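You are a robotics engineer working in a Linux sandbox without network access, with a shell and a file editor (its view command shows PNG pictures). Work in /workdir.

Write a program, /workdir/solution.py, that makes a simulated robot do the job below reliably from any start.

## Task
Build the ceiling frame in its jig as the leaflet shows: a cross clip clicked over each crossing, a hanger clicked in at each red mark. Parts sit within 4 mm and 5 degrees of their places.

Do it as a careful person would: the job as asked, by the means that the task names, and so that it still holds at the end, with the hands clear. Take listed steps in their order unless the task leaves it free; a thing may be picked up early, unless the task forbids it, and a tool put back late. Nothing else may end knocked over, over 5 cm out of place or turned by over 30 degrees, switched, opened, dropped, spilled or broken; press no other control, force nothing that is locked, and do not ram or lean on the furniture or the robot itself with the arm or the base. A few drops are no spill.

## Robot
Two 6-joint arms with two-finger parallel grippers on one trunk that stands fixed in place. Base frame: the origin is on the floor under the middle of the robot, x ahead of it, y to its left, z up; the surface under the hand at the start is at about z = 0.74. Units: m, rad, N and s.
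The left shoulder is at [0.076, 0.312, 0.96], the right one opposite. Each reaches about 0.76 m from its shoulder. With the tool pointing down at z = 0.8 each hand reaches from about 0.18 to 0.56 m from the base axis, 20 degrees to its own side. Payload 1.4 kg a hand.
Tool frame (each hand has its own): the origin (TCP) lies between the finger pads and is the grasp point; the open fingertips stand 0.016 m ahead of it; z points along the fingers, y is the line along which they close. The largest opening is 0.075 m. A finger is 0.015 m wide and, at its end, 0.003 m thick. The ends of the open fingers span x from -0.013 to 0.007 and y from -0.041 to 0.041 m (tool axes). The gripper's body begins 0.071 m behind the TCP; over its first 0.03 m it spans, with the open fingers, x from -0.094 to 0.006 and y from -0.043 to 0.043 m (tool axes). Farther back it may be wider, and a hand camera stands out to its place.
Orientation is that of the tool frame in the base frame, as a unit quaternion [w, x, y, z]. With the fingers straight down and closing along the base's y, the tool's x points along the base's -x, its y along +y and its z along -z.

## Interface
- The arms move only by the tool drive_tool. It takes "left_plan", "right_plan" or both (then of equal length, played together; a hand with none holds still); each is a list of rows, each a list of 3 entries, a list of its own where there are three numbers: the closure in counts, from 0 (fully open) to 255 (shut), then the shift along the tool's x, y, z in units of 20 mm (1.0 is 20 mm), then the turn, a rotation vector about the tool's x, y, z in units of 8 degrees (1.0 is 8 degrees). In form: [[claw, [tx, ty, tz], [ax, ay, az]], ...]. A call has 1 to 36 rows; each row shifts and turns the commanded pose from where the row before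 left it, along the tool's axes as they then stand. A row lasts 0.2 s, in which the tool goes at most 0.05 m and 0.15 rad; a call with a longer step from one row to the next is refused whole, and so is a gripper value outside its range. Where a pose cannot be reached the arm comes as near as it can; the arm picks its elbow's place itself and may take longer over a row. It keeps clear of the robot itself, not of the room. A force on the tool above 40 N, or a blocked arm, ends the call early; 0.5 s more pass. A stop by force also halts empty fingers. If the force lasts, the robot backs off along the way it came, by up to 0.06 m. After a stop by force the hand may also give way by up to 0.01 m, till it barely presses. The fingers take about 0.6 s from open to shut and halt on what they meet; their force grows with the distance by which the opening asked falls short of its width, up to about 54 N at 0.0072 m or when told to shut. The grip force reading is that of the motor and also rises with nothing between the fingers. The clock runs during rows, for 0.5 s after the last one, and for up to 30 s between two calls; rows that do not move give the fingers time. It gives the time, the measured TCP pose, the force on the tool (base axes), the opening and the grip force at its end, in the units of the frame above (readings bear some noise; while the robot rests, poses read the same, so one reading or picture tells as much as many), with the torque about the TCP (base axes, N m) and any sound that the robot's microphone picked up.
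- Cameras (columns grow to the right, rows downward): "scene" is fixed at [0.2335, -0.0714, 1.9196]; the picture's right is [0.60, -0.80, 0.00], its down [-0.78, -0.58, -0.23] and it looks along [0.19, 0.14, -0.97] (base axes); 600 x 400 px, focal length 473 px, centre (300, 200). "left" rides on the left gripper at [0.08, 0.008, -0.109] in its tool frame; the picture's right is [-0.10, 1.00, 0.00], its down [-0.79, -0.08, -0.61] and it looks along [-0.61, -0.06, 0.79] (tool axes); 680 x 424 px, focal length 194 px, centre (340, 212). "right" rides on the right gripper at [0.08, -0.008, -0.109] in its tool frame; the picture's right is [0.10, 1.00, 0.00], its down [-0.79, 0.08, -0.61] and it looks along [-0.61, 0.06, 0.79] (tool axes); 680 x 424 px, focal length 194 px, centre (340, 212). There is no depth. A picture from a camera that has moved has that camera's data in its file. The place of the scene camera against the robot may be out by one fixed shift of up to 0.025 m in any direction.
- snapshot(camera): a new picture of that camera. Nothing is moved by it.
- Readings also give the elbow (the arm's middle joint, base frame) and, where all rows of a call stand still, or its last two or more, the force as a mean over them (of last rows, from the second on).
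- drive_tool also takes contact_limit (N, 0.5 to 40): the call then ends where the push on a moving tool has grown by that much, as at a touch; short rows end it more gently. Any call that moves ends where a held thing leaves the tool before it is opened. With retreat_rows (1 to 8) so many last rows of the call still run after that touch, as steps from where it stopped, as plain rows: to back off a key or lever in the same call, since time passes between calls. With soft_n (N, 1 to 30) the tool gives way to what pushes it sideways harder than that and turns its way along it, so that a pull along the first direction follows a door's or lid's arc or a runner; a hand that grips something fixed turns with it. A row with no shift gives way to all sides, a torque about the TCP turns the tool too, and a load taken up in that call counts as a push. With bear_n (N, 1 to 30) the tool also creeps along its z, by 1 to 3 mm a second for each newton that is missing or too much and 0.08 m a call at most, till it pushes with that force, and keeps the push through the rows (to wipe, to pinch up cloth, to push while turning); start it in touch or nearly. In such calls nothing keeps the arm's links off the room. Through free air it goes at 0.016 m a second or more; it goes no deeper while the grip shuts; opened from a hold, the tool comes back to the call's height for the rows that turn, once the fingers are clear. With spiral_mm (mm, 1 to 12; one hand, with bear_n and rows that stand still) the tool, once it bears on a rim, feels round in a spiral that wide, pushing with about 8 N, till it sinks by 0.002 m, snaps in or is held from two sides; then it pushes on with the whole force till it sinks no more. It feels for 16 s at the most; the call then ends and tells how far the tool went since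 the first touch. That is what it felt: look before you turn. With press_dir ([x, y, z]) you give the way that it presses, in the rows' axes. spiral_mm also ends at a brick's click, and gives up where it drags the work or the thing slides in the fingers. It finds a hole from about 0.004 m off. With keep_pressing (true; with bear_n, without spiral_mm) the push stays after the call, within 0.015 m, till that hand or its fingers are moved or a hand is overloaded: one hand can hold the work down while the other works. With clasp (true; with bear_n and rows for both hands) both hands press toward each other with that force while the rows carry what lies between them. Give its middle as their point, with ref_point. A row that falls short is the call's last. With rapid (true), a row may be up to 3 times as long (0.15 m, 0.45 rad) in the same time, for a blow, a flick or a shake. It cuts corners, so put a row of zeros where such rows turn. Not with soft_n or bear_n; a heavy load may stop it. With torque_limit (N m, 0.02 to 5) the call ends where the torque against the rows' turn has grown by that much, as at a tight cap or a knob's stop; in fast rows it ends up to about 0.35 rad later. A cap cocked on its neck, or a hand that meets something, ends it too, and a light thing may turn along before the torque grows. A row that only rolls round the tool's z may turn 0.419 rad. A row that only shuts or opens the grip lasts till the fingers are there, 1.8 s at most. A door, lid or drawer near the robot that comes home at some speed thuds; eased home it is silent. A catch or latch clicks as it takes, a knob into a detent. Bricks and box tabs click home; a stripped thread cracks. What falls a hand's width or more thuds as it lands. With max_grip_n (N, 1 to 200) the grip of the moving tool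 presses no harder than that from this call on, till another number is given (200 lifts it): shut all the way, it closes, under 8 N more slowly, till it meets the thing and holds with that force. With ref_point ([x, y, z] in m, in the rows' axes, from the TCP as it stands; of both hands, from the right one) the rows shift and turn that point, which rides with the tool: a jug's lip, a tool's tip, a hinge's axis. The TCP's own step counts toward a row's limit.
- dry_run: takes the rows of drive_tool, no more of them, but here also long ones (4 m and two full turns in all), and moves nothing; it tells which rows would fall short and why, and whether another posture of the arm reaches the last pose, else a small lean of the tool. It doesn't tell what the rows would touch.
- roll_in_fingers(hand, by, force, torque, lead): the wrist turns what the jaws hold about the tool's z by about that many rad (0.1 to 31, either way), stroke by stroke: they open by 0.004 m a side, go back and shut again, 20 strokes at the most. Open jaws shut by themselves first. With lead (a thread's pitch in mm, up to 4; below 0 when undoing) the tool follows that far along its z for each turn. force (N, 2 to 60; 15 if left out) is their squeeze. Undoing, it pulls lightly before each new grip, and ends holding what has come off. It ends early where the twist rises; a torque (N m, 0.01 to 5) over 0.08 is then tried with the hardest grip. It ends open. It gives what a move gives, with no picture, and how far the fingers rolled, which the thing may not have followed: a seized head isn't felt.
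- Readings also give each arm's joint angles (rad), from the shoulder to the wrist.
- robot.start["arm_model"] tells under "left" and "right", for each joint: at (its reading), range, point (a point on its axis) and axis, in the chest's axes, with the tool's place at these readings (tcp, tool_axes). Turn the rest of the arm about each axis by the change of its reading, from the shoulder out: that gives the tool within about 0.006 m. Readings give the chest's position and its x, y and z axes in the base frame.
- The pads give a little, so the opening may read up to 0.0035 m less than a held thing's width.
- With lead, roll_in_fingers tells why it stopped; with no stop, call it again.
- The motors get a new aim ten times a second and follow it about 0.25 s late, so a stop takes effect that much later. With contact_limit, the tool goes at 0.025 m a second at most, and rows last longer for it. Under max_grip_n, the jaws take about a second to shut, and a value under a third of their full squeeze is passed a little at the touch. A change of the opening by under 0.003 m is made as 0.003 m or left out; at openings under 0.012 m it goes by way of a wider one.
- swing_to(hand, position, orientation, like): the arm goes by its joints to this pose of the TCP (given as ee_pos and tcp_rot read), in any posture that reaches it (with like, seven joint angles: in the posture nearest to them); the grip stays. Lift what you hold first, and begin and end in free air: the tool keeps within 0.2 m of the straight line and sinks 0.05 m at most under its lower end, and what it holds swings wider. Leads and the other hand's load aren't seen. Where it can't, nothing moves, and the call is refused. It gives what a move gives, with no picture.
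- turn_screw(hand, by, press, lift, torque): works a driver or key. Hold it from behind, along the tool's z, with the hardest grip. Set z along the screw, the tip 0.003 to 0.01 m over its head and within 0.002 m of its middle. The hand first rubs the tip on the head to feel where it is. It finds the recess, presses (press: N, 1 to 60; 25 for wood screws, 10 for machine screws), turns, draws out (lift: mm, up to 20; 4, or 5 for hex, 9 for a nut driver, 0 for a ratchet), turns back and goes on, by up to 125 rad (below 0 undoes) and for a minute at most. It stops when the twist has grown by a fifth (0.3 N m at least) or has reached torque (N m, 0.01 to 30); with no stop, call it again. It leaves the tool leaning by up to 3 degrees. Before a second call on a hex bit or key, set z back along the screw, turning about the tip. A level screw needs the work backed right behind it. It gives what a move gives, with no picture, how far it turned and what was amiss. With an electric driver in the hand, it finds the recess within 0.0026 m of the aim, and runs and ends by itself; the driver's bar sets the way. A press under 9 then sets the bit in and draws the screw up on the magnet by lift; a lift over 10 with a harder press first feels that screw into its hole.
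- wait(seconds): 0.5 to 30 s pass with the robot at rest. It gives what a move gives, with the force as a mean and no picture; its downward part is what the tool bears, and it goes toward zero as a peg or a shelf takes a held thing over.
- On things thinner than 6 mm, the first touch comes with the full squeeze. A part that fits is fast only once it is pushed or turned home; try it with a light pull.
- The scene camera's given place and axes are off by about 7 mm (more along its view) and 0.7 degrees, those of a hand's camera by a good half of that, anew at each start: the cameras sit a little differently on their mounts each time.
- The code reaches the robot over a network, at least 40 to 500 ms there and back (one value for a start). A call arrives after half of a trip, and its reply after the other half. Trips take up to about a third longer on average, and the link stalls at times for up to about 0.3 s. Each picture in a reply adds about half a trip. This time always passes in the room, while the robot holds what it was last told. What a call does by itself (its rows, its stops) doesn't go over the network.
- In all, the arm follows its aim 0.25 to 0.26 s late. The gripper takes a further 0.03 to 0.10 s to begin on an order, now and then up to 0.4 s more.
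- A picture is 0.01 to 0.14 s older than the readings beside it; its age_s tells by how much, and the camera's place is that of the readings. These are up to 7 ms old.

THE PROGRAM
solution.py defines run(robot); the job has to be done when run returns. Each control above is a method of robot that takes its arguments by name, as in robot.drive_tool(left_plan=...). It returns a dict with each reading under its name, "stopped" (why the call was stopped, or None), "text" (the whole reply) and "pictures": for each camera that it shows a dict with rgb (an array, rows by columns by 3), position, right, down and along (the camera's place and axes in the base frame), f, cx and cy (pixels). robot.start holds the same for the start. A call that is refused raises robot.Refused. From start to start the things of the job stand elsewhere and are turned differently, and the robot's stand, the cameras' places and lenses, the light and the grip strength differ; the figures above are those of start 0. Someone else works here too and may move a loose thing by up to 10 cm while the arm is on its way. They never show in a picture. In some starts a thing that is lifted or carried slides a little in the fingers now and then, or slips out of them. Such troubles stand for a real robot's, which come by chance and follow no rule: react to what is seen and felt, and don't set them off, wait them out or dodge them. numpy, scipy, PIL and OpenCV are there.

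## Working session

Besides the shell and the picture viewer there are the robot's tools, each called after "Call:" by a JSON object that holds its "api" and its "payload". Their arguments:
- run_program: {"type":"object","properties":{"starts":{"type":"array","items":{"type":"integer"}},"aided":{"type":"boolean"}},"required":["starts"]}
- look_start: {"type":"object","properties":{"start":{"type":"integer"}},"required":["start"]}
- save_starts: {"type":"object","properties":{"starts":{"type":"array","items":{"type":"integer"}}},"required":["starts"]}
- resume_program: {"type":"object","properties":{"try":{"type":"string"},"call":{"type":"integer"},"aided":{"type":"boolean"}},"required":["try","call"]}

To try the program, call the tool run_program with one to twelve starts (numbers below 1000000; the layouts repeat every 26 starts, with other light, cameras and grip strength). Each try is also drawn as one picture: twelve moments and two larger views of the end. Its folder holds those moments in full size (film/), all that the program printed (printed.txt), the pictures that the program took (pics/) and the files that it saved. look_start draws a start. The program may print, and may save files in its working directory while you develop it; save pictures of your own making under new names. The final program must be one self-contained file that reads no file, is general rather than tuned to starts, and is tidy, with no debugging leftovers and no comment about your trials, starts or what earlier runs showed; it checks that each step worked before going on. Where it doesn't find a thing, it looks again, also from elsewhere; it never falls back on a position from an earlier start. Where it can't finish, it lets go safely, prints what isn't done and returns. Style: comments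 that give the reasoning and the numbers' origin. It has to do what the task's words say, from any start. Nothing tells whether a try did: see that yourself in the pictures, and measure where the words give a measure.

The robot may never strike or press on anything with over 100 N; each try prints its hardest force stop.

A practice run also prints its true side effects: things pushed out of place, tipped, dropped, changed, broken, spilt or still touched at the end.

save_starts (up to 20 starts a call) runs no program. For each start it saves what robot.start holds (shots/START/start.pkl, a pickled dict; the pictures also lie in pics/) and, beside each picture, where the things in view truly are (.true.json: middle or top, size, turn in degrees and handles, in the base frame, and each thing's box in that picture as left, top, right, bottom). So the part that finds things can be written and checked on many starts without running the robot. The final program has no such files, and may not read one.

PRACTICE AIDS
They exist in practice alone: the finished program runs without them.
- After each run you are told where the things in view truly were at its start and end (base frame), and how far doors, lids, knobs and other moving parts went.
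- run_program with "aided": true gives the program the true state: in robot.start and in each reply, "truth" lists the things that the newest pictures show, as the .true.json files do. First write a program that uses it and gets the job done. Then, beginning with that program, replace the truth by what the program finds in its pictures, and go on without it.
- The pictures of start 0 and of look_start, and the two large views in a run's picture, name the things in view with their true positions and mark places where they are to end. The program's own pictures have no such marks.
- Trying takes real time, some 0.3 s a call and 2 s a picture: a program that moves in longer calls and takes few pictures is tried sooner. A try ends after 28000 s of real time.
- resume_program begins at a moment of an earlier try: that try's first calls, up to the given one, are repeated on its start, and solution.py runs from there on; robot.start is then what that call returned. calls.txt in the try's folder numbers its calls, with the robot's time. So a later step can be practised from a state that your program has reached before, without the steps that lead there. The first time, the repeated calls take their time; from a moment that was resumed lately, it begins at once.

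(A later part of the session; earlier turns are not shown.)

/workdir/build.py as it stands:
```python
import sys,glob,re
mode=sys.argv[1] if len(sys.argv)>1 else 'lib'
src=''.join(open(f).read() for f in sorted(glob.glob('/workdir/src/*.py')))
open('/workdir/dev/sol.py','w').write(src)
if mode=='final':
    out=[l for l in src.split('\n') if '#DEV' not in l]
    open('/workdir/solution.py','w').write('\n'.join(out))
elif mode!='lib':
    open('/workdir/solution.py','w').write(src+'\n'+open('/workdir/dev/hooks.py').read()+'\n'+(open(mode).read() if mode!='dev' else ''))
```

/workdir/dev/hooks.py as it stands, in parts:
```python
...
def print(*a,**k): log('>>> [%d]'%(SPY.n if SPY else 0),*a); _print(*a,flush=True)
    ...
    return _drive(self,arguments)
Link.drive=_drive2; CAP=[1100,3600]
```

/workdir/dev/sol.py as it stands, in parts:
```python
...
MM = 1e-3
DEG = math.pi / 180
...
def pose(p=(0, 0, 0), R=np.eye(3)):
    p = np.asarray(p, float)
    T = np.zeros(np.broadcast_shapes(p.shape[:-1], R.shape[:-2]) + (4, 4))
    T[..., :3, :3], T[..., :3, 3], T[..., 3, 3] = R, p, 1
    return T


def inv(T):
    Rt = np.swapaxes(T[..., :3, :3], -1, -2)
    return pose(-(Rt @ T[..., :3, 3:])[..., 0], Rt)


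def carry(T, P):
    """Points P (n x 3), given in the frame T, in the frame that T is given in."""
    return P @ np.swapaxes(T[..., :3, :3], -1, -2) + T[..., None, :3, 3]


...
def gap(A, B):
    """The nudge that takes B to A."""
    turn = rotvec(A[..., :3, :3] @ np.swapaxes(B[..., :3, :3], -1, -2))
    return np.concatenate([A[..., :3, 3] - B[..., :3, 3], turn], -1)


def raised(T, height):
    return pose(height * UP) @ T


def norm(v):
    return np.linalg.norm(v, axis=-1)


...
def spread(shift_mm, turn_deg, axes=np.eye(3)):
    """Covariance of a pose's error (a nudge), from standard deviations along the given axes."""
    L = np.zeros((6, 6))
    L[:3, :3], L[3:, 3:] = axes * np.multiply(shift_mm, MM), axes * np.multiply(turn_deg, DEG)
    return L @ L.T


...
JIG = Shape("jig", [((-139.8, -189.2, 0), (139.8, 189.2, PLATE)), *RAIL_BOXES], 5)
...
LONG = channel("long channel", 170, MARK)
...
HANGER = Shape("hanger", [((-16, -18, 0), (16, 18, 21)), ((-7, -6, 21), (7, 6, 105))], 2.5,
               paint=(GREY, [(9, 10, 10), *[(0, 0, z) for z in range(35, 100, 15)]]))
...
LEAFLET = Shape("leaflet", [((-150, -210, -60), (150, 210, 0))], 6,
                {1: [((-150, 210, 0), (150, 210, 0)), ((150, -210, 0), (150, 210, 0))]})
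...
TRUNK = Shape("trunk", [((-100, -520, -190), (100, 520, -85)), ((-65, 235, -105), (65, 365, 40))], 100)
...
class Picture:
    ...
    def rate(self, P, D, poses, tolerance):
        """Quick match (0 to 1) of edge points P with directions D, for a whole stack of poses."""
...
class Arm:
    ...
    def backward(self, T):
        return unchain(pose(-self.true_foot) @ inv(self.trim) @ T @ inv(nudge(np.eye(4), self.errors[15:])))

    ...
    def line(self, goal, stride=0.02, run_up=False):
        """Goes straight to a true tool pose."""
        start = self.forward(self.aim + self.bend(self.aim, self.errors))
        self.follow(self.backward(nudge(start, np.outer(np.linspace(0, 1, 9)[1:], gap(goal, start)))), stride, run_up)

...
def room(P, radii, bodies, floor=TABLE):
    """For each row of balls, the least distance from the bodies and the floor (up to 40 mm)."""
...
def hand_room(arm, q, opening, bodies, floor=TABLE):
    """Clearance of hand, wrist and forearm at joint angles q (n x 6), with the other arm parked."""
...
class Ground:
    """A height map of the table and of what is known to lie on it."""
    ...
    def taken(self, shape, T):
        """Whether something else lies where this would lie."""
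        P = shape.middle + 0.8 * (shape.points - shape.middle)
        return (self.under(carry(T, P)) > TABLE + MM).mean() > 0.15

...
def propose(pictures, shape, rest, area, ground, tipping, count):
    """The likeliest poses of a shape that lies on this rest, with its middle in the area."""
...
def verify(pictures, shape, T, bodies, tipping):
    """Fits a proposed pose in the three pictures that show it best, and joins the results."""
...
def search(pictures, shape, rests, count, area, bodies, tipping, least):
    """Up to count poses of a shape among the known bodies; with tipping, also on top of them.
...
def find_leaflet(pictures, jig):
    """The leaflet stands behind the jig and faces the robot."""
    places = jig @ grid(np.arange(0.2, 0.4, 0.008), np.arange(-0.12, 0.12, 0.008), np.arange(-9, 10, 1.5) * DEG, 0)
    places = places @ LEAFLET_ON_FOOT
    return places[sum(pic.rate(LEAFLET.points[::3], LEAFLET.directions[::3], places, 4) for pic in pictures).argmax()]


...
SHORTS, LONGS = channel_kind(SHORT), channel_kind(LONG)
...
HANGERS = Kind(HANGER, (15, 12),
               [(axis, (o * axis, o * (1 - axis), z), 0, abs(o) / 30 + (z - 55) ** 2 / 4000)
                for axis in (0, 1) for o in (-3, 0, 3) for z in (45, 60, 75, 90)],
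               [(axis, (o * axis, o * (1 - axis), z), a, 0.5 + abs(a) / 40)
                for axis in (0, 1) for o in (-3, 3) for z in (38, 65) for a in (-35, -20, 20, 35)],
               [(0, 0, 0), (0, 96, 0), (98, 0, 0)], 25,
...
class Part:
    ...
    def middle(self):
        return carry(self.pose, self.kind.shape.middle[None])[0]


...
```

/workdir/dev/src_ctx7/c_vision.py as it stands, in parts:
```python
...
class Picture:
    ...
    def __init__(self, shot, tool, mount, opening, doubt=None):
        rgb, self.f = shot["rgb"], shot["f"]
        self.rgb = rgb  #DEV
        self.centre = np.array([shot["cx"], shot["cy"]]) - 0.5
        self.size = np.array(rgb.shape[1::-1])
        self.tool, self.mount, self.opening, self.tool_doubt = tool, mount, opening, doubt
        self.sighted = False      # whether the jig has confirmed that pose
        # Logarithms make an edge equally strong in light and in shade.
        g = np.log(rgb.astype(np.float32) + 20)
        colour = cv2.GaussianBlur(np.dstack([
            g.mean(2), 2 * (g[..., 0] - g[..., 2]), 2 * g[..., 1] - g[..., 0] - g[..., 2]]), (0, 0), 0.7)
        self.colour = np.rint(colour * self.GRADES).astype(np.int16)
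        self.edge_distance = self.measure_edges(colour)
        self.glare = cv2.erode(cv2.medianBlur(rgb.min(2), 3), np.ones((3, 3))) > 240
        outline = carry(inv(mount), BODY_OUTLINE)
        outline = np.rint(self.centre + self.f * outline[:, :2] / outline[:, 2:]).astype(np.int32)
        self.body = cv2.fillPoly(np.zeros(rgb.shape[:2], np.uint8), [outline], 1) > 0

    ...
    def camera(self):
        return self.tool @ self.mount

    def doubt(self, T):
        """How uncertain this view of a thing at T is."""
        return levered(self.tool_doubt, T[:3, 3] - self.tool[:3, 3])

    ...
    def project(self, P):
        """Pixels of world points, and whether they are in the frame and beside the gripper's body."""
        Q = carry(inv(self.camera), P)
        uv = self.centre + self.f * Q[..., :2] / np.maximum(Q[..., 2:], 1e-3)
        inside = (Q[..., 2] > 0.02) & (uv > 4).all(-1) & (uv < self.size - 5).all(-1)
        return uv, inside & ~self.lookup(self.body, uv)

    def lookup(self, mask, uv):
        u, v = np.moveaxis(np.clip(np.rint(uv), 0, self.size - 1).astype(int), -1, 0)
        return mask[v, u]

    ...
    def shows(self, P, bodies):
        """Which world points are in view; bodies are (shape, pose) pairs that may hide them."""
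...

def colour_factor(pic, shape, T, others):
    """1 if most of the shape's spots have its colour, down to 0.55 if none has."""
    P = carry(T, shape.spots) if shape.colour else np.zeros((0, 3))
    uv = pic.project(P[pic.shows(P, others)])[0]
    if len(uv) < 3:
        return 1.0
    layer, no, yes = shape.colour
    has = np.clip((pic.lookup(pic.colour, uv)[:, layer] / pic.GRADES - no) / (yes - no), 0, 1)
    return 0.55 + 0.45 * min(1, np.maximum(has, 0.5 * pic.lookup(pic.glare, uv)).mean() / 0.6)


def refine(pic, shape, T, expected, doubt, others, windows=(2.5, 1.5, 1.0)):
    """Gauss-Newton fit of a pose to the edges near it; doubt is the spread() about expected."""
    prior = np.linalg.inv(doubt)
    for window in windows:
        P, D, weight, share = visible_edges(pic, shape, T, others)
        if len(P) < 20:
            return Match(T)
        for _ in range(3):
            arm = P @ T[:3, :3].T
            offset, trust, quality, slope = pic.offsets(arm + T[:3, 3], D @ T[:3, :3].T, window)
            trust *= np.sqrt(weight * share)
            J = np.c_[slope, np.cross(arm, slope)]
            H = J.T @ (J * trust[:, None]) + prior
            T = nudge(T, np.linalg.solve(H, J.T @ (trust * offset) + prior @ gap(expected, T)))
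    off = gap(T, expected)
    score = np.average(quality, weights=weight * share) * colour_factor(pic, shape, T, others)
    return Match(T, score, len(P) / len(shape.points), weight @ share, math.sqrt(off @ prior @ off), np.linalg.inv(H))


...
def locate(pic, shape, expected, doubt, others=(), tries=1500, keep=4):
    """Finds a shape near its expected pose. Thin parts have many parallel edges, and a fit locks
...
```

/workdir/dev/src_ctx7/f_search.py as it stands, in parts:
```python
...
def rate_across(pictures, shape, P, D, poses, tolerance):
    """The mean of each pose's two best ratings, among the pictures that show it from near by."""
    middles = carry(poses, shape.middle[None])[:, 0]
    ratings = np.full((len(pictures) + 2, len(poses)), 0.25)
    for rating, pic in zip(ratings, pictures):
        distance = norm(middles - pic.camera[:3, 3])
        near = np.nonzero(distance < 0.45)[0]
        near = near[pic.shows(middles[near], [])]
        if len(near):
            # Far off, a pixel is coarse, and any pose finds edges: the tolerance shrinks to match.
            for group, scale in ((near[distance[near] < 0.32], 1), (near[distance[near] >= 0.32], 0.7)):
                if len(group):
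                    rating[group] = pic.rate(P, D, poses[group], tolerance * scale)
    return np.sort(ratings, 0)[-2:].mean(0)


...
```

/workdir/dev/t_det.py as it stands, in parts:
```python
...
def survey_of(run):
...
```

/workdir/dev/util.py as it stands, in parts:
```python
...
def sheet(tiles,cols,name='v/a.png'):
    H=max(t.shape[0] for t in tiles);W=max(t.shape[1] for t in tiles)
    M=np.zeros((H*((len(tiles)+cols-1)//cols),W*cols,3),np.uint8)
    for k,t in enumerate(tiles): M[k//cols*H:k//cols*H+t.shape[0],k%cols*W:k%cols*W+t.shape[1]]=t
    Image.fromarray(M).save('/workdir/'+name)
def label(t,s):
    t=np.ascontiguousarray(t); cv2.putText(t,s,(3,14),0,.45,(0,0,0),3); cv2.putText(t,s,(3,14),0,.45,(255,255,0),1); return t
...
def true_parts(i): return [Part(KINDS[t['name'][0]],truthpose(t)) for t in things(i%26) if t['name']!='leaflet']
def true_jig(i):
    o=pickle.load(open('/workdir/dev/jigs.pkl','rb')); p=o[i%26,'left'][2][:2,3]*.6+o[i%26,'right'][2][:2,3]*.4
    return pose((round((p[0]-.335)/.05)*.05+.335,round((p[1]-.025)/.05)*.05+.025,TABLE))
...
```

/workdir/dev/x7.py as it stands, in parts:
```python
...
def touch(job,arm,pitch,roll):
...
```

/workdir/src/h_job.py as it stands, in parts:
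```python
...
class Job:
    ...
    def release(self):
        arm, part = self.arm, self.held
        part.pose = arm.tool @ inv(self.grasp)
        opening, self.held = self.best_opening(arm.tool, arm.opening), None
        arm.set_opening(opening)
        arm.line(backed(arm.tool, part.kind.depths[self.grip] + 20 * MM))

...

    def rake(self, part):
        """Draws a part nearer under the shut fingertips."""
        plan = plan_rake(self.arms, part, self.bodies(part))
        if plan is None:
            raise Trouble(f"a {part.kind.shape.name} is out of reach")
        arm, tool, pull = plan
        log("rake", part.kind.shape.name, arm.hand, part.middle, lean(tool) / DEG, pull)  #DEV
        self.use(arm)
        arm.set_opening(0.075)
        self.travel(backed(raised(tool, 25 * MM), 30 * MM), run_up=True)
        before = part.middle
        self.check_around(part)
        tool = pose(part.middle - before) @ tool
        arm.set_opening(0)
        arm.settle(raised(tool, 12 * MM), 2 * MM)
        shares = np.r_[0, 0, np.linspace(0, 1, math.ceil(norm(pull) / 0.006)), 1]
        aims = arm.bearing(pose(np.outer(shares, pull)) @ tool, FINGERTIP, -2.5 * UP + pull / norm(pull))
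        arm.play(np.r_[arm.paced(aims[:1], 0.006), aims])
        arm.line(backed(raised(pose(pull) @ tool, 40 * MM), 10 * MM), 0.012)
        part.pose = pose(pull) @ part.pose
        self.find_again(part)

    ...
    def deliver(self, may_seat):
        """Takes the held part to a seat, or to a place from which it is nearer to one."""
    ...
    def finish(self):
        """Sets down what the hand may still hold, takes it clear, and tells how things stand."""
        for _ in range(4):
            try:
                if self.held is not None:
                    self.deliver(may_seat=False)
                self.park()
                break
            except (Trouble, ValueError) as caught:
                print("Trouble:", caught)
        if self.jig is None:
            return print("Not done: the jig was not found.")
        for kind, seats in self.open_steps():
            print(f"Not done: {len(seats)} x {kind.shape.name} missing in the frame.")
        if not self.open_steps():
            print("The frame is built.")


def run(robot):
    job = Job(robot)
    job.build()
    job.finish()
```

View /workdir/v/a.png

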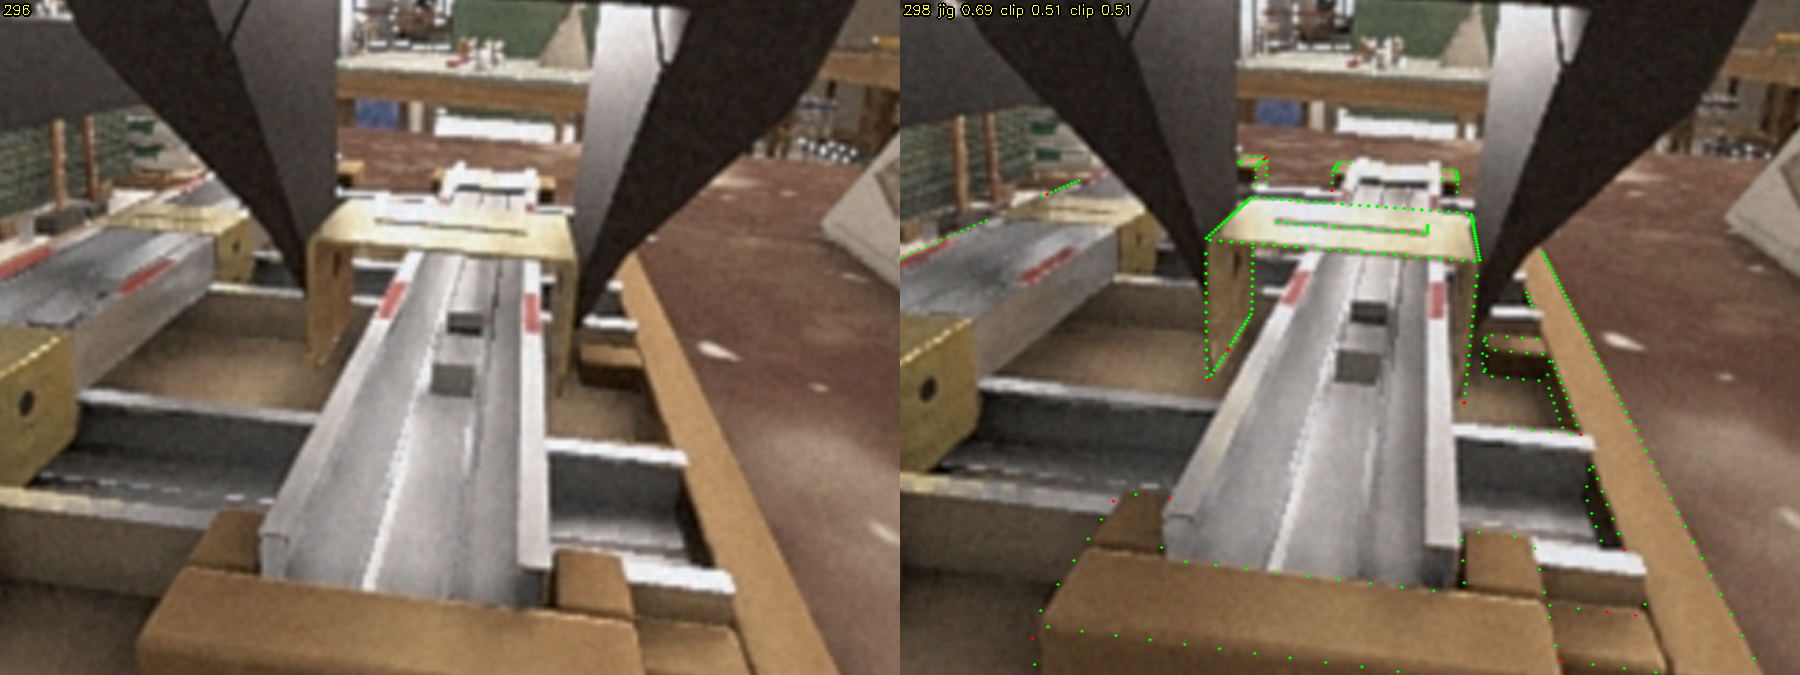

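```bash
cd /workdir && python - <<'E'
def sub(f,a,b,n=1):
    s=open('src/'+f).read(); assert s.count(a)>=1,(f,a); assert n==0 or s.count(a)==n,(f,a,s.count(a)); open('src/'+f,'w').write(s.replace(a,b))
sub('c_vision.py',"cv2.erode(cv2.medianBlur(rgb.min(2), 3), np.ones((3, 3))) > 240","cv2.erode(cv2.medianBlur(rgb, 3)[..., 1], np.ones((3, 3))) > 243")
sub('c_vision.py','''def colour_factor(pic, shape, T, others):
    """1 if most of the shape's spots have its colour, down to 0.55 if none has."""''','''def off_colour(pic, shape, T, others):
    """0 if most of the shape's spots have its colour, up to 1 if none has."""''')
sub('c_vision.py',"        return 1.0\n    layer","        return 0.0\n    layer")
sub('c_vision.py',"return 0.55 + 0.45 * min(1, np.maximum(has, 0.5 * pic.lookup(pic.glare, uv)).mean() / 0.6)","return max(0, 1 - np.maximum(has, 0.5 * pic.lookup(pic.glare, uv)).mean() / 0.6)")
sub('c_vision.py',"""    score = np.average(quality, weights=weight * share) * colour_factor(pic, shape, T, others)
""","""    # Seen at a flat angle, metal mirrors the room: a very good outline counts even without the colour.
    score = np.average(quality, weights=weight * share)
    score -= min(0.27, score / 2) * off_colour(pic, shape, T, others)
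""")
sub('h_job.py','''    def rake(self, part):''','''    def let_go(self):
        """The last resort: lowers the held part where it is, until it or the hand is about to touch."""
        arm, bodies = self.arm, self.bodies(self.held)
        tools = raised(arm.tool, -np.arange(0, 0.4, 2 * MM)[:, None])
        load = carry(tools @ inv(self.grasp), self.held.kind.shape.points)
        free = np.minimum(hand_room(arm, arm.backward(tools), arm.opening, bodies), room(load, 0, bodies))
        arm.line(tools[np.argmax(free < 3 * MM)], 0.01)
        self.release()

    def rake(self, part):''')
sub('h_job.py','''        for _ in range(4):
            try:
                if self.held is not None:
                    self.deliver(may_seat=False)
''','''        for attempt in range(6):
            try:
                if self.held is not None and attempt < 3:
                    self.deliver(may_seat=False)
                elif self.held is not None:
                    self.let_go()
''')
E
python build.py; cd dev; export OMP_NUM_THREADS=1 OPENBLAS_NUM_THREADS=1; cat > t_miss.py <<'E'
from t_det import *
tiles=[]
for run,idx in(('017_start12',0),('017_start13',2)):
    pics,J=survey_of(run); start=int(run.split('start')[1]); M=J@inv(true_jig(start)); tp=true_parts(start)
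    H=[p for p in tp if p.kind is HANGERS]; p=H[idx]; T=M@p.pose; bodies=[(JIG,J),(TRUNK,pose((.06,0,.96)))]+[(q.kind.shape,M@q.pose) for q in tp if q is not p]
    print(run,p.middle,T[:3,2],'verify',verify(pics,HANGER,T,bodies,False).score)
    P=carry(T,HANGER.points[::3]); w=[pic.shows(P,[(HANGER,T),*bodies]).mean()/norm(P.mean(0)-pic.camera[:3,3])**2 for pic in pics]
    for k in np.argsort(w)[-3:]:
        pic=pics[k]; m=locate(pic,HANGER,T,spread(3,3)+pic.doubt(T),bodies); print('  ',k,round(w[k],1),round(m.score,2),gap(m.pose,T)/np.repeat([MM,DEG],3))
        c=pic.project(P.mean(0)[None])[0][0].astype(int); im=cv2.copyMakeBorder(pic.rgb,80,80,80,80,0)[c[1]:c[1]+160,c[0]:c[0]+160]; tiles.append(label(cv2.resize(im,None,fx=3,fy=3,interpolation=cv2.INTER_CUBIC),run[4:]+' %d'%k))
sheet(tiles,3)
E
python t_miss.py
```

```text
017_start12 [ 0.26 -0.4   0.75] [-0.41 -0.9  -0.1 ] verify 0.8395209941174394
   6 5.2 0.86 [-2.06 -3.5  -0.76 -0.96  0.94 -0.05]
   7 5.3 0.91 [-3.37 -4.15 -1.13 -0.43  1.28 -0.16]
   10 6.4 0.87 [ 1.14 -1.75 -2.14 -4.41 -6.76 -1.25]
017_start13 [ 0.39 -0.57  0.75] [-0.99  0.03 -0.1 ] verify 0.8382740675553825
   10 3.5 0.91 [ 1.01 -1.67 -0.37 -1.86 -1.    0.83]
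   7 5.3 0.85 [-2.13 -1.08  0.72 -3.28  3.32 -1.63]
   8 6.7 0.88 [-2.86 -2.96  0.89 -3.89 -0.98  0.83]
```

View /workdir/v/a.png

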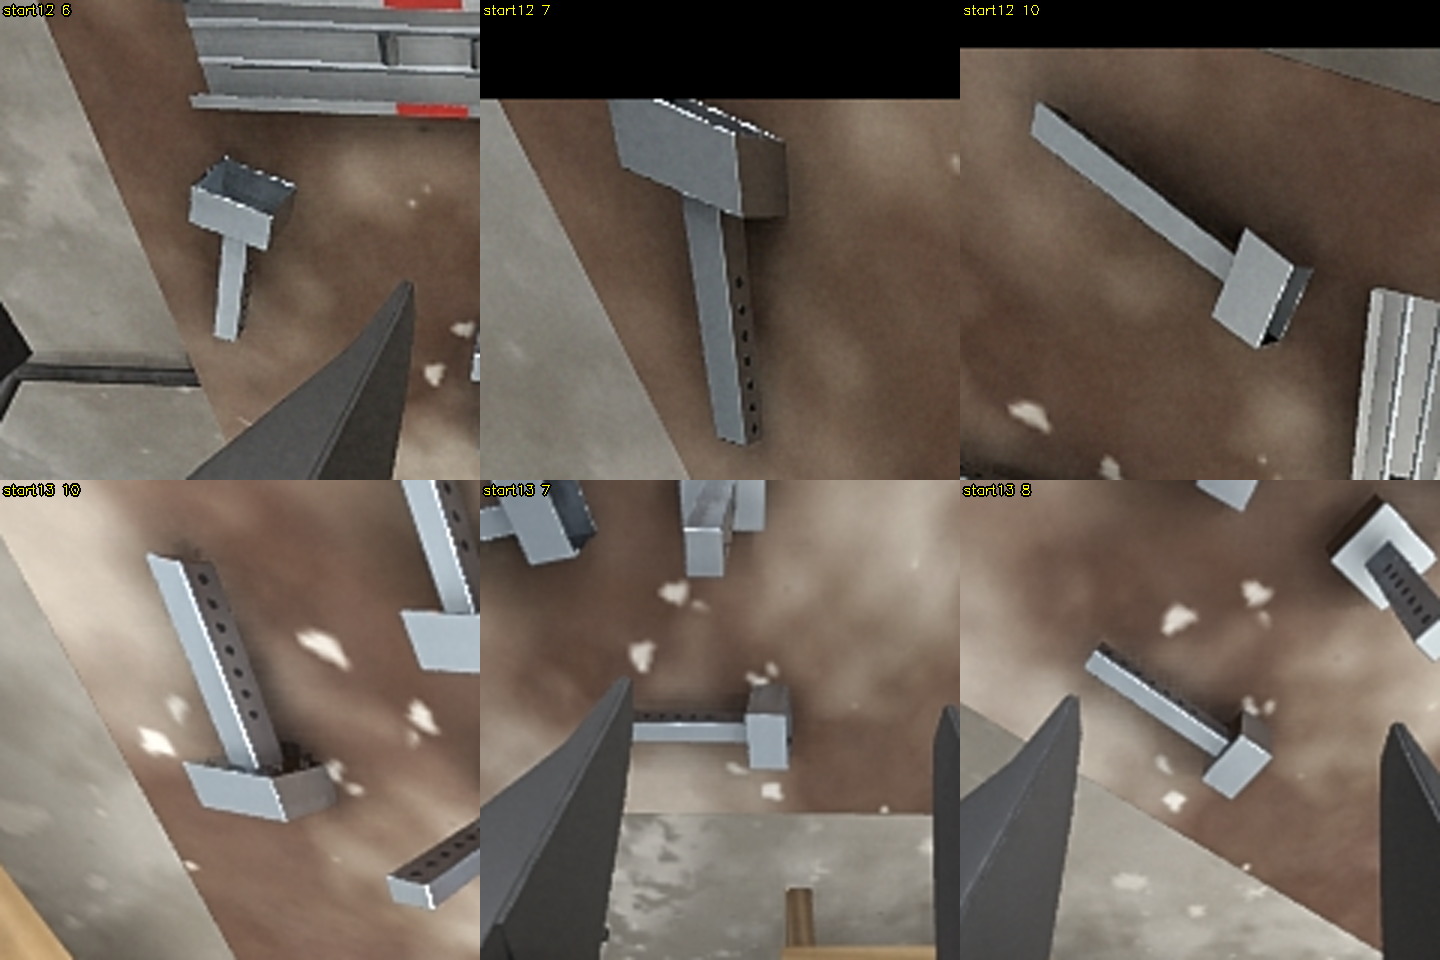

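```bash
cd /workdir/dev; export OMP_NUM_THREADS=1 OPENBLAS_NUM_THREADS=1; cat > t_miss2.py <<'E'
from t_det import *
import sol
ra=sol.rate_across; TR=[]; OUT=[]
def ra2(pictures,shape,P,D,poses,tol):
    r=ra(pictures,shape,P,D,poses,tol); OUT.append((tol,poses,r)); return r
sol.rate_across=ra2
for run in sys.argv[1:]:
    pics,J=survey_of(run); start=int(run.split('start')[1]); M=J@inv(true_jig(start)); tp=true_parts(start)
    H=[M@p.pose for p in tp if p.kind is HANGERS]; bodies=[(JIG,J),(TRUNK,pose((.06,0,.96))),(LEAFLET,find_leaflet(pics,J))]+[(q.kind.shape,M@q.pose) for q in tp if q.kind is not HANGERS]
    for rep in range(2):
      allp=[]
      for ri,rest in enumerate(HANGERS.rests):
        OUT.clear(); pr=propose(pics,HANGER,rest,(J@pose((.155,0,0)),(.325,.8)),Ground(bodies),False,40); allp+=pr
        st=[(np.concatenate([o[1] for o in OUT if o[0]==6]),np.concatenate([o[2] for o in OUT if o[0]==6]))]+[o[1:] for o in OUT if o[0]!=6]
        for T in H:
            if abs(abs(T[2,:3])@abs(rest[2,:3]))<.95: continue
            s=''
            for poses,r in st:
                near=(norm(carry(poses,HANGER.middle[None])[:,0]-carry(T,HANGER.middle[None]))<.01)&(poses[:,:3,2]@T[:3,2]>.97)
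                s+=' | %.2f #%d/%d'%(r[near].max(),(r>r[near].max()).sum(),len(r)) if near.any() else ' | -'
            print(run,ri,carry(T,HANGER.middle[None])[0][:2],s)
      allp.sort(key=lambda p:-p[0]); print('   ranks',[next((k for k,(r,S) in enumerate(allp) if norm(carry(S,HANGER.middle[None])-carry(T,HANGER.middle[None]))[0]<.012 and S[:3,2]@T[:3,2]>.95),-1) for T in H],[(round(float(r),2),S[:2,3].round(2).tolist()) for r,S in allp[4:12:2]])
E
python t_miss2.py 017_start12 017_start13
```

```text
017_start12 1 [ 0.26 -0.39]  | 0.78 #1/449172 | 0.59 #128/12000 | 0.55 #149/4000 | 0.58 #121/1600
017_start12 1 [ 0.39 -0.48]  | 0.74 #5/449172 | 0.84 #0/12000 | 0.80 #0/4000 | 0.81 #0/1600
017_start12 1 [ 0.44 -0.4 ]  | 0.73 #10/449172 | 0.74 #4/12000 | 0.70 #8/4000 | 0.71 #22/1600
017_start12 1 [ 0.54 -0.42]  | 0.78 #0/449172 | 0.74 #3/12000 | 0.71 #4/4000 | 0.76 #7/1600
   ranks [23, 0, 3, 1] [(0.68, [0.54, -0.37]), (0.65, [0.27, -0.21]), (0.64, [0.26, -0.27]), (0.62, [0.62, -0.2])]
017_start12 1 [ 0.26 -0.39]  | 0.81 #1/449172 | 0.59 #135/12000 | 0.50 #478/4000 | 0.52 #460/1600
017_start12 1 [ 0.39 -0.48]  | 0.78 #6/449172 | 0.81 #0/12000 | 0.78 #0/4000 | 0.80 #0/1600
017_start12 1 [ 0.44 -0.4 ]  | 0.79 #3/449172 | 0.71 #9/12000 | 0.72 #8/4000 | 0.75 #8/1600
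017_start12 1 [ 0.54 -0.42]  | 0.82 #0/449172 | 0.77 #3/12000 | 0.74 #4/4000 | 0.74 #10/1600
   ranks [-1, 0, 1, 2] [(0.72, [0.54, -0.37]), (0.65, [0.27, -0.28]), (0.64, [0.27, -0.21]), (0.63, [0.28, 0.29])]
017_start13 0 [ 0.36 -0.44]  | 0.82 #0/191406 | 0.76 #0/12000 | 0.72 #0/4000 | 0.74 #0/1600
017_start13 1 [ 0.25 -0.45]  | 0.64 #64/445019 | 0.73 #0/12000 | 0.66 #0/4000 | 0.69 #0/1600
017_start13 1 [ 0.33 -0.57]  | 0.65 #38/445019 | 0.65 #9/12000 | 0.59 #36/4000 | 0.64 #23/1600
017_start13 1 [ 0.64 -0.42]  | 0.70 #6/445019 | 0.70 #1/12000 | 0.65 #1/4000 | 0.66 #5/1600
   ranks [1, 0, 9, 5] [(0.68, [0.3, -0.44]), (0.66, [0.36, -0.44]), (0.64, [0.27, 0.35]), (0.63, [0.23, -0.15])]
017_start13 0 [ 0.36 -0.44]  | 0.80 #0/191406 | 0.75 #0/12000 | 0.71 #0/4000 | 0.72 #0/1600
017_start13 1 [ 0.25 -0.45]  | 0.72 #15/445019 | 0.66 #3/12000 | 0.68 #0/4000 | 0.71 #0/1600
017_start13 1 [ 0.33 -0.57]  | 0.76 #1/445019 | 0.65 #10/12000 | 0.62 #8/4000 | 0.65 #15/1600
017_start13 1 [ 0.64 -0.42]  | 0.79 #0/445019 | 0.69 #1/12000 | 0.66 #2/4000 | 0.67 #2/1600
   ranks [1, 0, 11, 4] [(0.67, [0.64, -0.47]), (0.66, [0.23, -0.26]), (0.65, [0.36, -0.45]), (0.65, [0.27, 0.35])]
```

```bash
cd /workdir/dev; export OMP_NUM_THREADS=1 OPENBLAS_NUM_THREADS=1; cat > t_miss3.py <<'E'
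from t_det import *
import sol
def mk(groups,w):
  def rate_across(pictures, shape, P, D, poses, tolerance):
    middles = carry(poses, shape.middle[None])[:, 0]
    ratings = np.full((len(pictures) + 2, len(poses)), 0.25)
    for rating, pic in zip(ratings, pictures):
        distance = norm(middles - pic.camera[:3, 3])
        near = np.nonzero(distance < 0.45)[0]
        near = near[pic.shows(middles[near], [])]
        for lo,hi,scale in groups:
            group=near[(distance[near]>=lo)&(distance[near]<hi)]
            if len(group): rating[group] = pic.rate(P, D, poses[group], tolerance * scale)
    return np.array(w)@np.sort(ratings, 0)[-len(w):]
  return rate_across
V={'old':mk([(0,.32,1),(.32,1,.7)],(.5,.5)),'dist':mk([(0,.22,1.5),(.22,.32,1),(.32,1,.7)],(.5,.5)),
   'dist3':mk([(0,.22,1.6),(.22,.32,1.2),(.32,1,.8)],(.25,.35,.4)),'wide':mk([(0,.22,2),(.22,.32,1.4),(.32,1,1)],(.5,.5))}
RES={k:[] for k in V}
for run in sys.argv[1:]:
    pics,J=survey_of(run); start=int(run.split('start')[1]); M=J@inv(true_jig(start)); tp=true_parts(start)
    H=[M@p.pose for p in tp if p.kind is HANGERS]; bodies=[(JIG,J),(TRUNK,pose((.06,0,.96))),(LEAFLET,find_leaflet(pics,J))]+[(q.kind.shape,M@q.pose) for q in tp if q.kind is not HANGERS]
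    G=Ground(bodies); G2=Ground(bodies+[(HANGER,T) for T in H]); s=run
    for name,f in V.items():
      sol.rate_across=f; allp=[]
      for rest in HANGERS.rests: allp+=propose(pics,HANGER,rest,(J@pose((.155,0,0)),(.325,.8)),G,False,40)
      allp=[p for p in allp if not G.taken(HANGER,p[1])]; allp.sort(key=lambda p:-p[0]); false=np.array([r for r,S in allp if not G2.taken(HANGER,S)])
      rs=[next((r for k,(r,S) in enumerate(allp) if norm(carry(S,HANGER.middle[None])-carry(T,HANGER.middle[None]))[0]<.012 and S[:3,2]@T[:3,2]>.95),0) for T in H]
      s+=' | %s %s %.2f'%(name,[int((false>r).sum()) for r in rs],min(rs)-false[0])
    print(s,flush=True)
E
(python t_miss3.py 017_start12 017_start13 017_start11 017_start0 017_start4 > /tmp/m1.txt &  python t_miss3.py 017_start8 017_start9 017_start14 017_start16 017_start17 > /tmp/m2.txt; wait); cat /tmp/m1.txt /tmp/m2.txt
```

```text
017_start12 | old [8, 0, 0, 0] -0.07 | dist [24, 0, 0, 0] -0.65 | dist3 [10, 0, 0, 0] -0.06 | wide [5, 0, 0, 0] -0.04
017_start13 | old [0, 0, 5, 0] -0.06 | dist [0, 0, 12, 6] -0.12 | dist3 [0, 0, 5, 2] -0.02 | wide [0, 0, 4, 1] -0.06
017_start11 | old [0, 0, 1, 0] -0.01 | dist [0, 0, 0, 0] 0.00 | dist3 [0, 0, 0, 0] 0.01 | wide [0, 0, 1, 0] -0.00
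017_start0 | old [0, 0, 0, 0] 0.01 | dist [0, 0, 2, 0] -0.01 | dist3 [0, 0, 0, 0] 0.01 | wide [0, 0, 0, 0] 0.03
017_start4 | old [0, 0, 0, 2] -0.01 | dist [0, 0, 0, 1] -0.01 | dist3 [0, 0, 0, 1] -0.01 | wide [0, 0, 0, 0] 0.02
017_start8 | old [0, 0, 0, 1] -0.00 | dist [0, 0, 0, 0] 0.00 | dist3 [0, 0, 0, 4] -0.04 | wide [0, 0, 0, 1] -0.00
017_start9 | old [2, 10, 3, 0] -0.10 | dist [2, 12, 2, 0] -0.16 | dist3 [0, 12, 0, 0] -0.10 | wide [0, 4, 0, 0] -0.04
017_start14 | old [0, 0, 1, 0] -0.01 | dist [1, 0, 2, 0] -0.04 | dist3 [1, 0, 2, 1] -0.05 | wide [0, 0, 1, 1] -0.01
017_start16 | old [0, 0, 0, 0] 0.06 | dist [0, 0, 0, 0] 0.05 | dist3 [0, 0, 0, 0] 0.02 | wide [0, 0, 1, 0] -0.00
017_start17 | old [0, 4, 0, 1] -0.10 | dist [0, 4, 0, 0] -0.07 | dist3 [0, 1, 0, 0] -0.02 | wide [0, 1, 0, 0] -0.01
```

```bash
cd /workdir && python - <<'E'
def sub(f,a,b,n=1):
    s=open('src/'+f).read(); assert s.count(a)>=1,(f,a); assert n==0 or s.count(a)==n,(f,a,s.count(a)); open('src/'+f,'w').write(s.replace(a,b))
sub('f_search.py','''        if len(near):
            # Far off, a pixel is coarse, and any pose finds edges: the tolerance shrinks to match.
            for group, scale in ((near[distance[near] < 0.32], 1), (near[distance[near] >= 0.32], 0.7)):
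                if len(group):
                    rating[group] = pic.rate(P, D, poses[group], tolerance * scale)
''','''        # The pictures disagree by some millimetres, and that is the more pixels the nearer a thing is.
        for band, scale in enumerate((2, 1.4, 1)):
            group = near[np.digitize(distance[near], (0.22, 0.32)) == band]
            if len(group):
                rating[group] = pic.rate(P, D, poses[group], tolerance * scale)
''')
E
python build.py; cd dev; export OMP_NUM_THREADS=1 OPENBLAS_NUM_THREADS=1; cat t_drop.py; (python t_det.py 017_start12 017_start13 017_start11 017_start0 017_start4 > /tmp/m1.txt &  python t_det.py 017_start8 017_start9 017_start14 017_start16 017_start17 > /tmp/m2.txt; wait); cat /tmp/m1.txt /tmp/m2.txt | sed 's/channel//'
```

```text
from view import *
L=load('014_start15'); calls=[r for r in L if r[0]=='call']
for c in calls[-5:]:
    print(c[1],c[2],[ (t['centre'],t['yaw'],t['tilt']) for t in c[4].get('truth',[]) if 'short' in t['name']])
print(true_jig(15)[:3,3]); print(calls[-3][4]['text'])
017_start12 22 leaflet [ 0.3  -0.02  0.   -0.   -0.    0.03] 0.4s
long  6.1s ERR [2, 3] [0.89, 0.88]
short  4.7s ERR [1, 2, 2] [0.88, 0.84, 0.81, 0.56]
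clip 2.4s ERR [3, 1, 2, 1, 2, 2] [0.93, 0.92, 0.87, 0.87, 0.87, 0.86]
hanger 12.2s ERR [3, 4, 4, 5] [0.92, 0.91, 0.89, 0.84, 0.69, 0.68, 0.66]
017_start13 22 leaflet [ 0.27 -0.06  0.   -0.    0.    0.03] 0.4s
long  6.7s ERR [1, 4] [0.86, 0.86]
short  5.1s ERR [2, 1, 4] [0.91, 0.88, 0.88]
clip 2.9s ERR [1, 1, 2, 2, 1, 3] [0.92, 0.92, 0.91, 0.91, 0.91, 0.85]
hanger 13.8s ERR [2, 3, 3, 4] [0.87, 0.86, 0.84, 0.8, 0.71, 0.67, 0.67]
017_start11 22 leaflet [ 0.3  -0.01  0.   -0.    0.    0.03] 0.5s
long  6.7s ERR [2, 1] [0.78, 0.77]
short  7.3s ERR [1, 2, 2] [0.8, 0.79, 0.74, 0.57, 0.57, 0.54]
clip 2.5s ERR [2, 1, 2, 2, 3, 2] [0.87, 0.82, 0.82, 0.81, 0.81, 0.8]
hanger 12.8s ERR [2, 5, 5, 5] [0.73, 0.73, 0.73, 0.72, 0.71, 0.69, 0.63]
017_start0 22 leaflet [ 0.27  0.04  0.   -0.   -0.    0.08] 0.4s
long  6.3s ERR [1, 2] [0.9, 0.87]
short  4.8s ERR [0, 1, 1] [0.87, 0.85, 0.84]
clip 2.6s ERR [2, 2, 1, 0, 2, 2] [0.93, 0.93, 0.87, 0.87, 0.86, 0.82]
hanger 12.3s ERR [1, 2, 3, 2] [0.9, 0.89, 0.86, 0.84, 0.69, 0.68, 0.67]
017_start4 22 leaflet [ 0.29  0.01  0.    0.   -0.   -0.  ] 0.4s
long  6.8s ERR [1, 2] [0.88, 0.84]
short  5.5s ERR [1, 3, 3] [0.9, 0.88, 0.85]
clip 2.9s ERR [3, 2, 2, 1, 1, 1] [0.93, 0.91, 0.9, 0.9, 0.89, 0.89]
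hanger 11.7s ERR [2, 1, 2, 2] [0.84, 0.83, 0.82, 0.77, 0.63, 0.6, 0.55]
017_start8 22 leaflet [ 0.3  -0.02  0.   -0.    0.    0.  ] 0.4s
long  11.3s ERR [1, 1] [0.81, 0.75, 0.75, 0.72, 0.65]
short  6.5s ERR [0, 2, 1] [0.81, 0.78, 0.67, 0.63, 0.55, 0.49]
clip 5.0s ERR [2, 2, 1, 3, 2, 3] [0.81, 0.81, 0.79, 0.79, 0.76, 0.64, 0.26, 0.25, 0.24]
hanger 12.8s ERR [2, 1, 3, 3] [0.8, 0.78, 0.75, 0.75, 0.71, 0.64, 0.6]
017_start9 22 leaflet [ 0.29 -0.03  0.    0.    0.   -0.03] 0.4s
long  7.2s ERR [1, 1] [0.79, 0.78]
short  5.1s ERR [1, 2, 2] [0.9, 0.87, 0.87]
clip 4.0s ERR [2, 1, 1, 1, 2, 3] [0.88, 0.87, 0.86, 0.86, 0.81, 0.75, 0.58, 0.42, 0.24]
hanger 11.9s ERR [2, 1, 2, 2] [0.78, 0.74, 0.7, 0.68, 0.66, 0.62, 0.59]
017_start14 22 leaflet [ 0.29  0.05  0.   -0.    0.   -0.05] 0.5s
long  6.4s ERR [1, 1] [0.86, 0.85]
short  4.5s ERR [1, 4, 3] [0.87, 0.86, 0.77]
clip 2.6s ERR [1, 2, 1, 2, 1, 2] [0.9, 0.88, 0.88, 0.86, 0.86, 0.84]
hanger 11.9s ERR [1, 1, 2, 1] [0.8, 0.79, 0.78, 0.74, 0.63, 0.61, 0.6]
017_start16 22 leaflet [ 0.3   0.03  0.    0.   -0.   -0.03] 0.4s
long  6.2s ERR [1, 1] [0.88, 0.88]
short  4.4s ERR [1, 2, 2] [0.86, 0.84, 0.81]
clip 2.4s ERR [2, 2, 3, 2, 1, 2] [0.92, 0.9, 0.89, 0.89, 0.86, 0.81]
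hanger 9.2s ERR [0, 0, 2, 1] [0.92, 0.87, 0.86, 0.85]
017_start17 22 leaflet [0.29 0.01 0.   0.   0.   0.03] 0.4s
long  6.5s ERR [1, 1] [0.84, 0.8]
short  5.0s ERR [1, 1, 2] [0.91, 0.86, 0.81]
clip 2.6s ERR [2, 1, 1, 1, 2, 3] [0.92, 0.9, 0.9, 0.9, 0.9, 0.81]
hanger 12.0s ERR [3, 4, 1, 2] [0.76, 0.75, 0.74, 0.72, 0.69, 0.61, 0.54]
```

```bash
cd /workdir/dev; export OMP_NUM_THREADS=1 OPENBLAS_NUM_THREADS=1; cat > t_miss4.py <<'E'
from t_det import *
import sol
sol.log=print
run='017_start8'
pics,J=survey_of(run); start=int(run.split('start')[1]); M=J@inv(true_jig(start)); tp=true_parts(start)
print([(p.kind.shape.name,(M@p.pose)[:2,3].round(3)) for p in tp if not p.kind.snaps])
bodies=[(JIG,J),(TRUNK,pose((.06,0,.96))),(LEAFLET,find_leaflet(pics,J))]
search(pics,LONG,LONGS.rests,2,(J@pose((.155,0,0)),(.325,.8)),bodies,False,.6)
E
python t_miss4.py | head -30
```

```text
[('short channel', array([0.41, 0.4 ])), ('short channel', array([0.42, 0.49])), ('short channel', array([0.51, 0.6 ])), ('long channel', array([ 0.45, -0.1 ])), ('long channel', array([ 0.54, -0.2 ]))]
   long channel 0.82 0.81 [ 0.54 -0.2   0.74] 1.0
   long channel 0.80 0.75 [ 0.45 -0.1   0.74] 1.0
   long channel 0.63 0.34 [ 0.42 -0.1   0.74] 1.0
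   long channel 0.59 0.31 [ 0.47 -0.1   0.74] 1.0
   long channel 0.55 0.25 [ 0.36 -0.09  0.74] 1.0
   long channel 0.55 0.29 [ 0.54 -0.1   0.74] 1.0
   long channel 0.54 0.58 [ 0.57 -0.1   0.74] 1.0
   long channel 0.54 0.65 [ 0.46 -0.1   0.74] 1.0
   long channel 0.54 0.45 [ 0.33 -0.09  0.74] 1.0
   long channel 0.54 0.25 [ 0.44 -0.08  0.74] 1.0
   long channel 0.53 0.28 [ 0.49 -0.1   0.74] 1.0
   long channel 0.51 0.26 [0.47 0.49 0.74] 1.0
   long channel 0.51 0.24 [0.36 0.4  0.74] 1.0
   long channel 0.50 0.25 [ 0.4  -0.09  0.74] 1.0
   long channel 0.50 0.72 [ 0.43 -0.1   0.74] 1.0
   long channel 0.49 0.20 [ 0.4  -0.08  0.74] 1.0
   long channel 0.49 0.27 [ 0.51 -0.1   0.74] 1.0
   long channel 0.47 0.27 [0.46 0.4  0.74] 1.0
   long channel 0.46 0.22 [ 0.47 -0.08  0.74] 1.0
   long channel 0.46 0.18 [ 0.54 -0.14  0.74] 1.0
   long channel 0.46 0.15 [0.46 0.57 0.74] 1.0
   long channel 0.45 0.75 [ 0.45 -0.11  0.74] 1.0
   long channel 0.45 0.24 [ 0.6  -0.11  0.74] 1.0
   long channel 0.45 0.20 [0.46 0.59 0.74] 1.0
   long channel 0.45 0.21 [ 0.36 -0.07  0.74] 1.0
```

```bash
cd /workdir && cp -r src dev/src_ctx9a && sed -i 's/CAP=\[1100,3600\]/CAP=[1500,6000]/' dev/hooks.py && python build.py dev
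```

```text
(no output)
```

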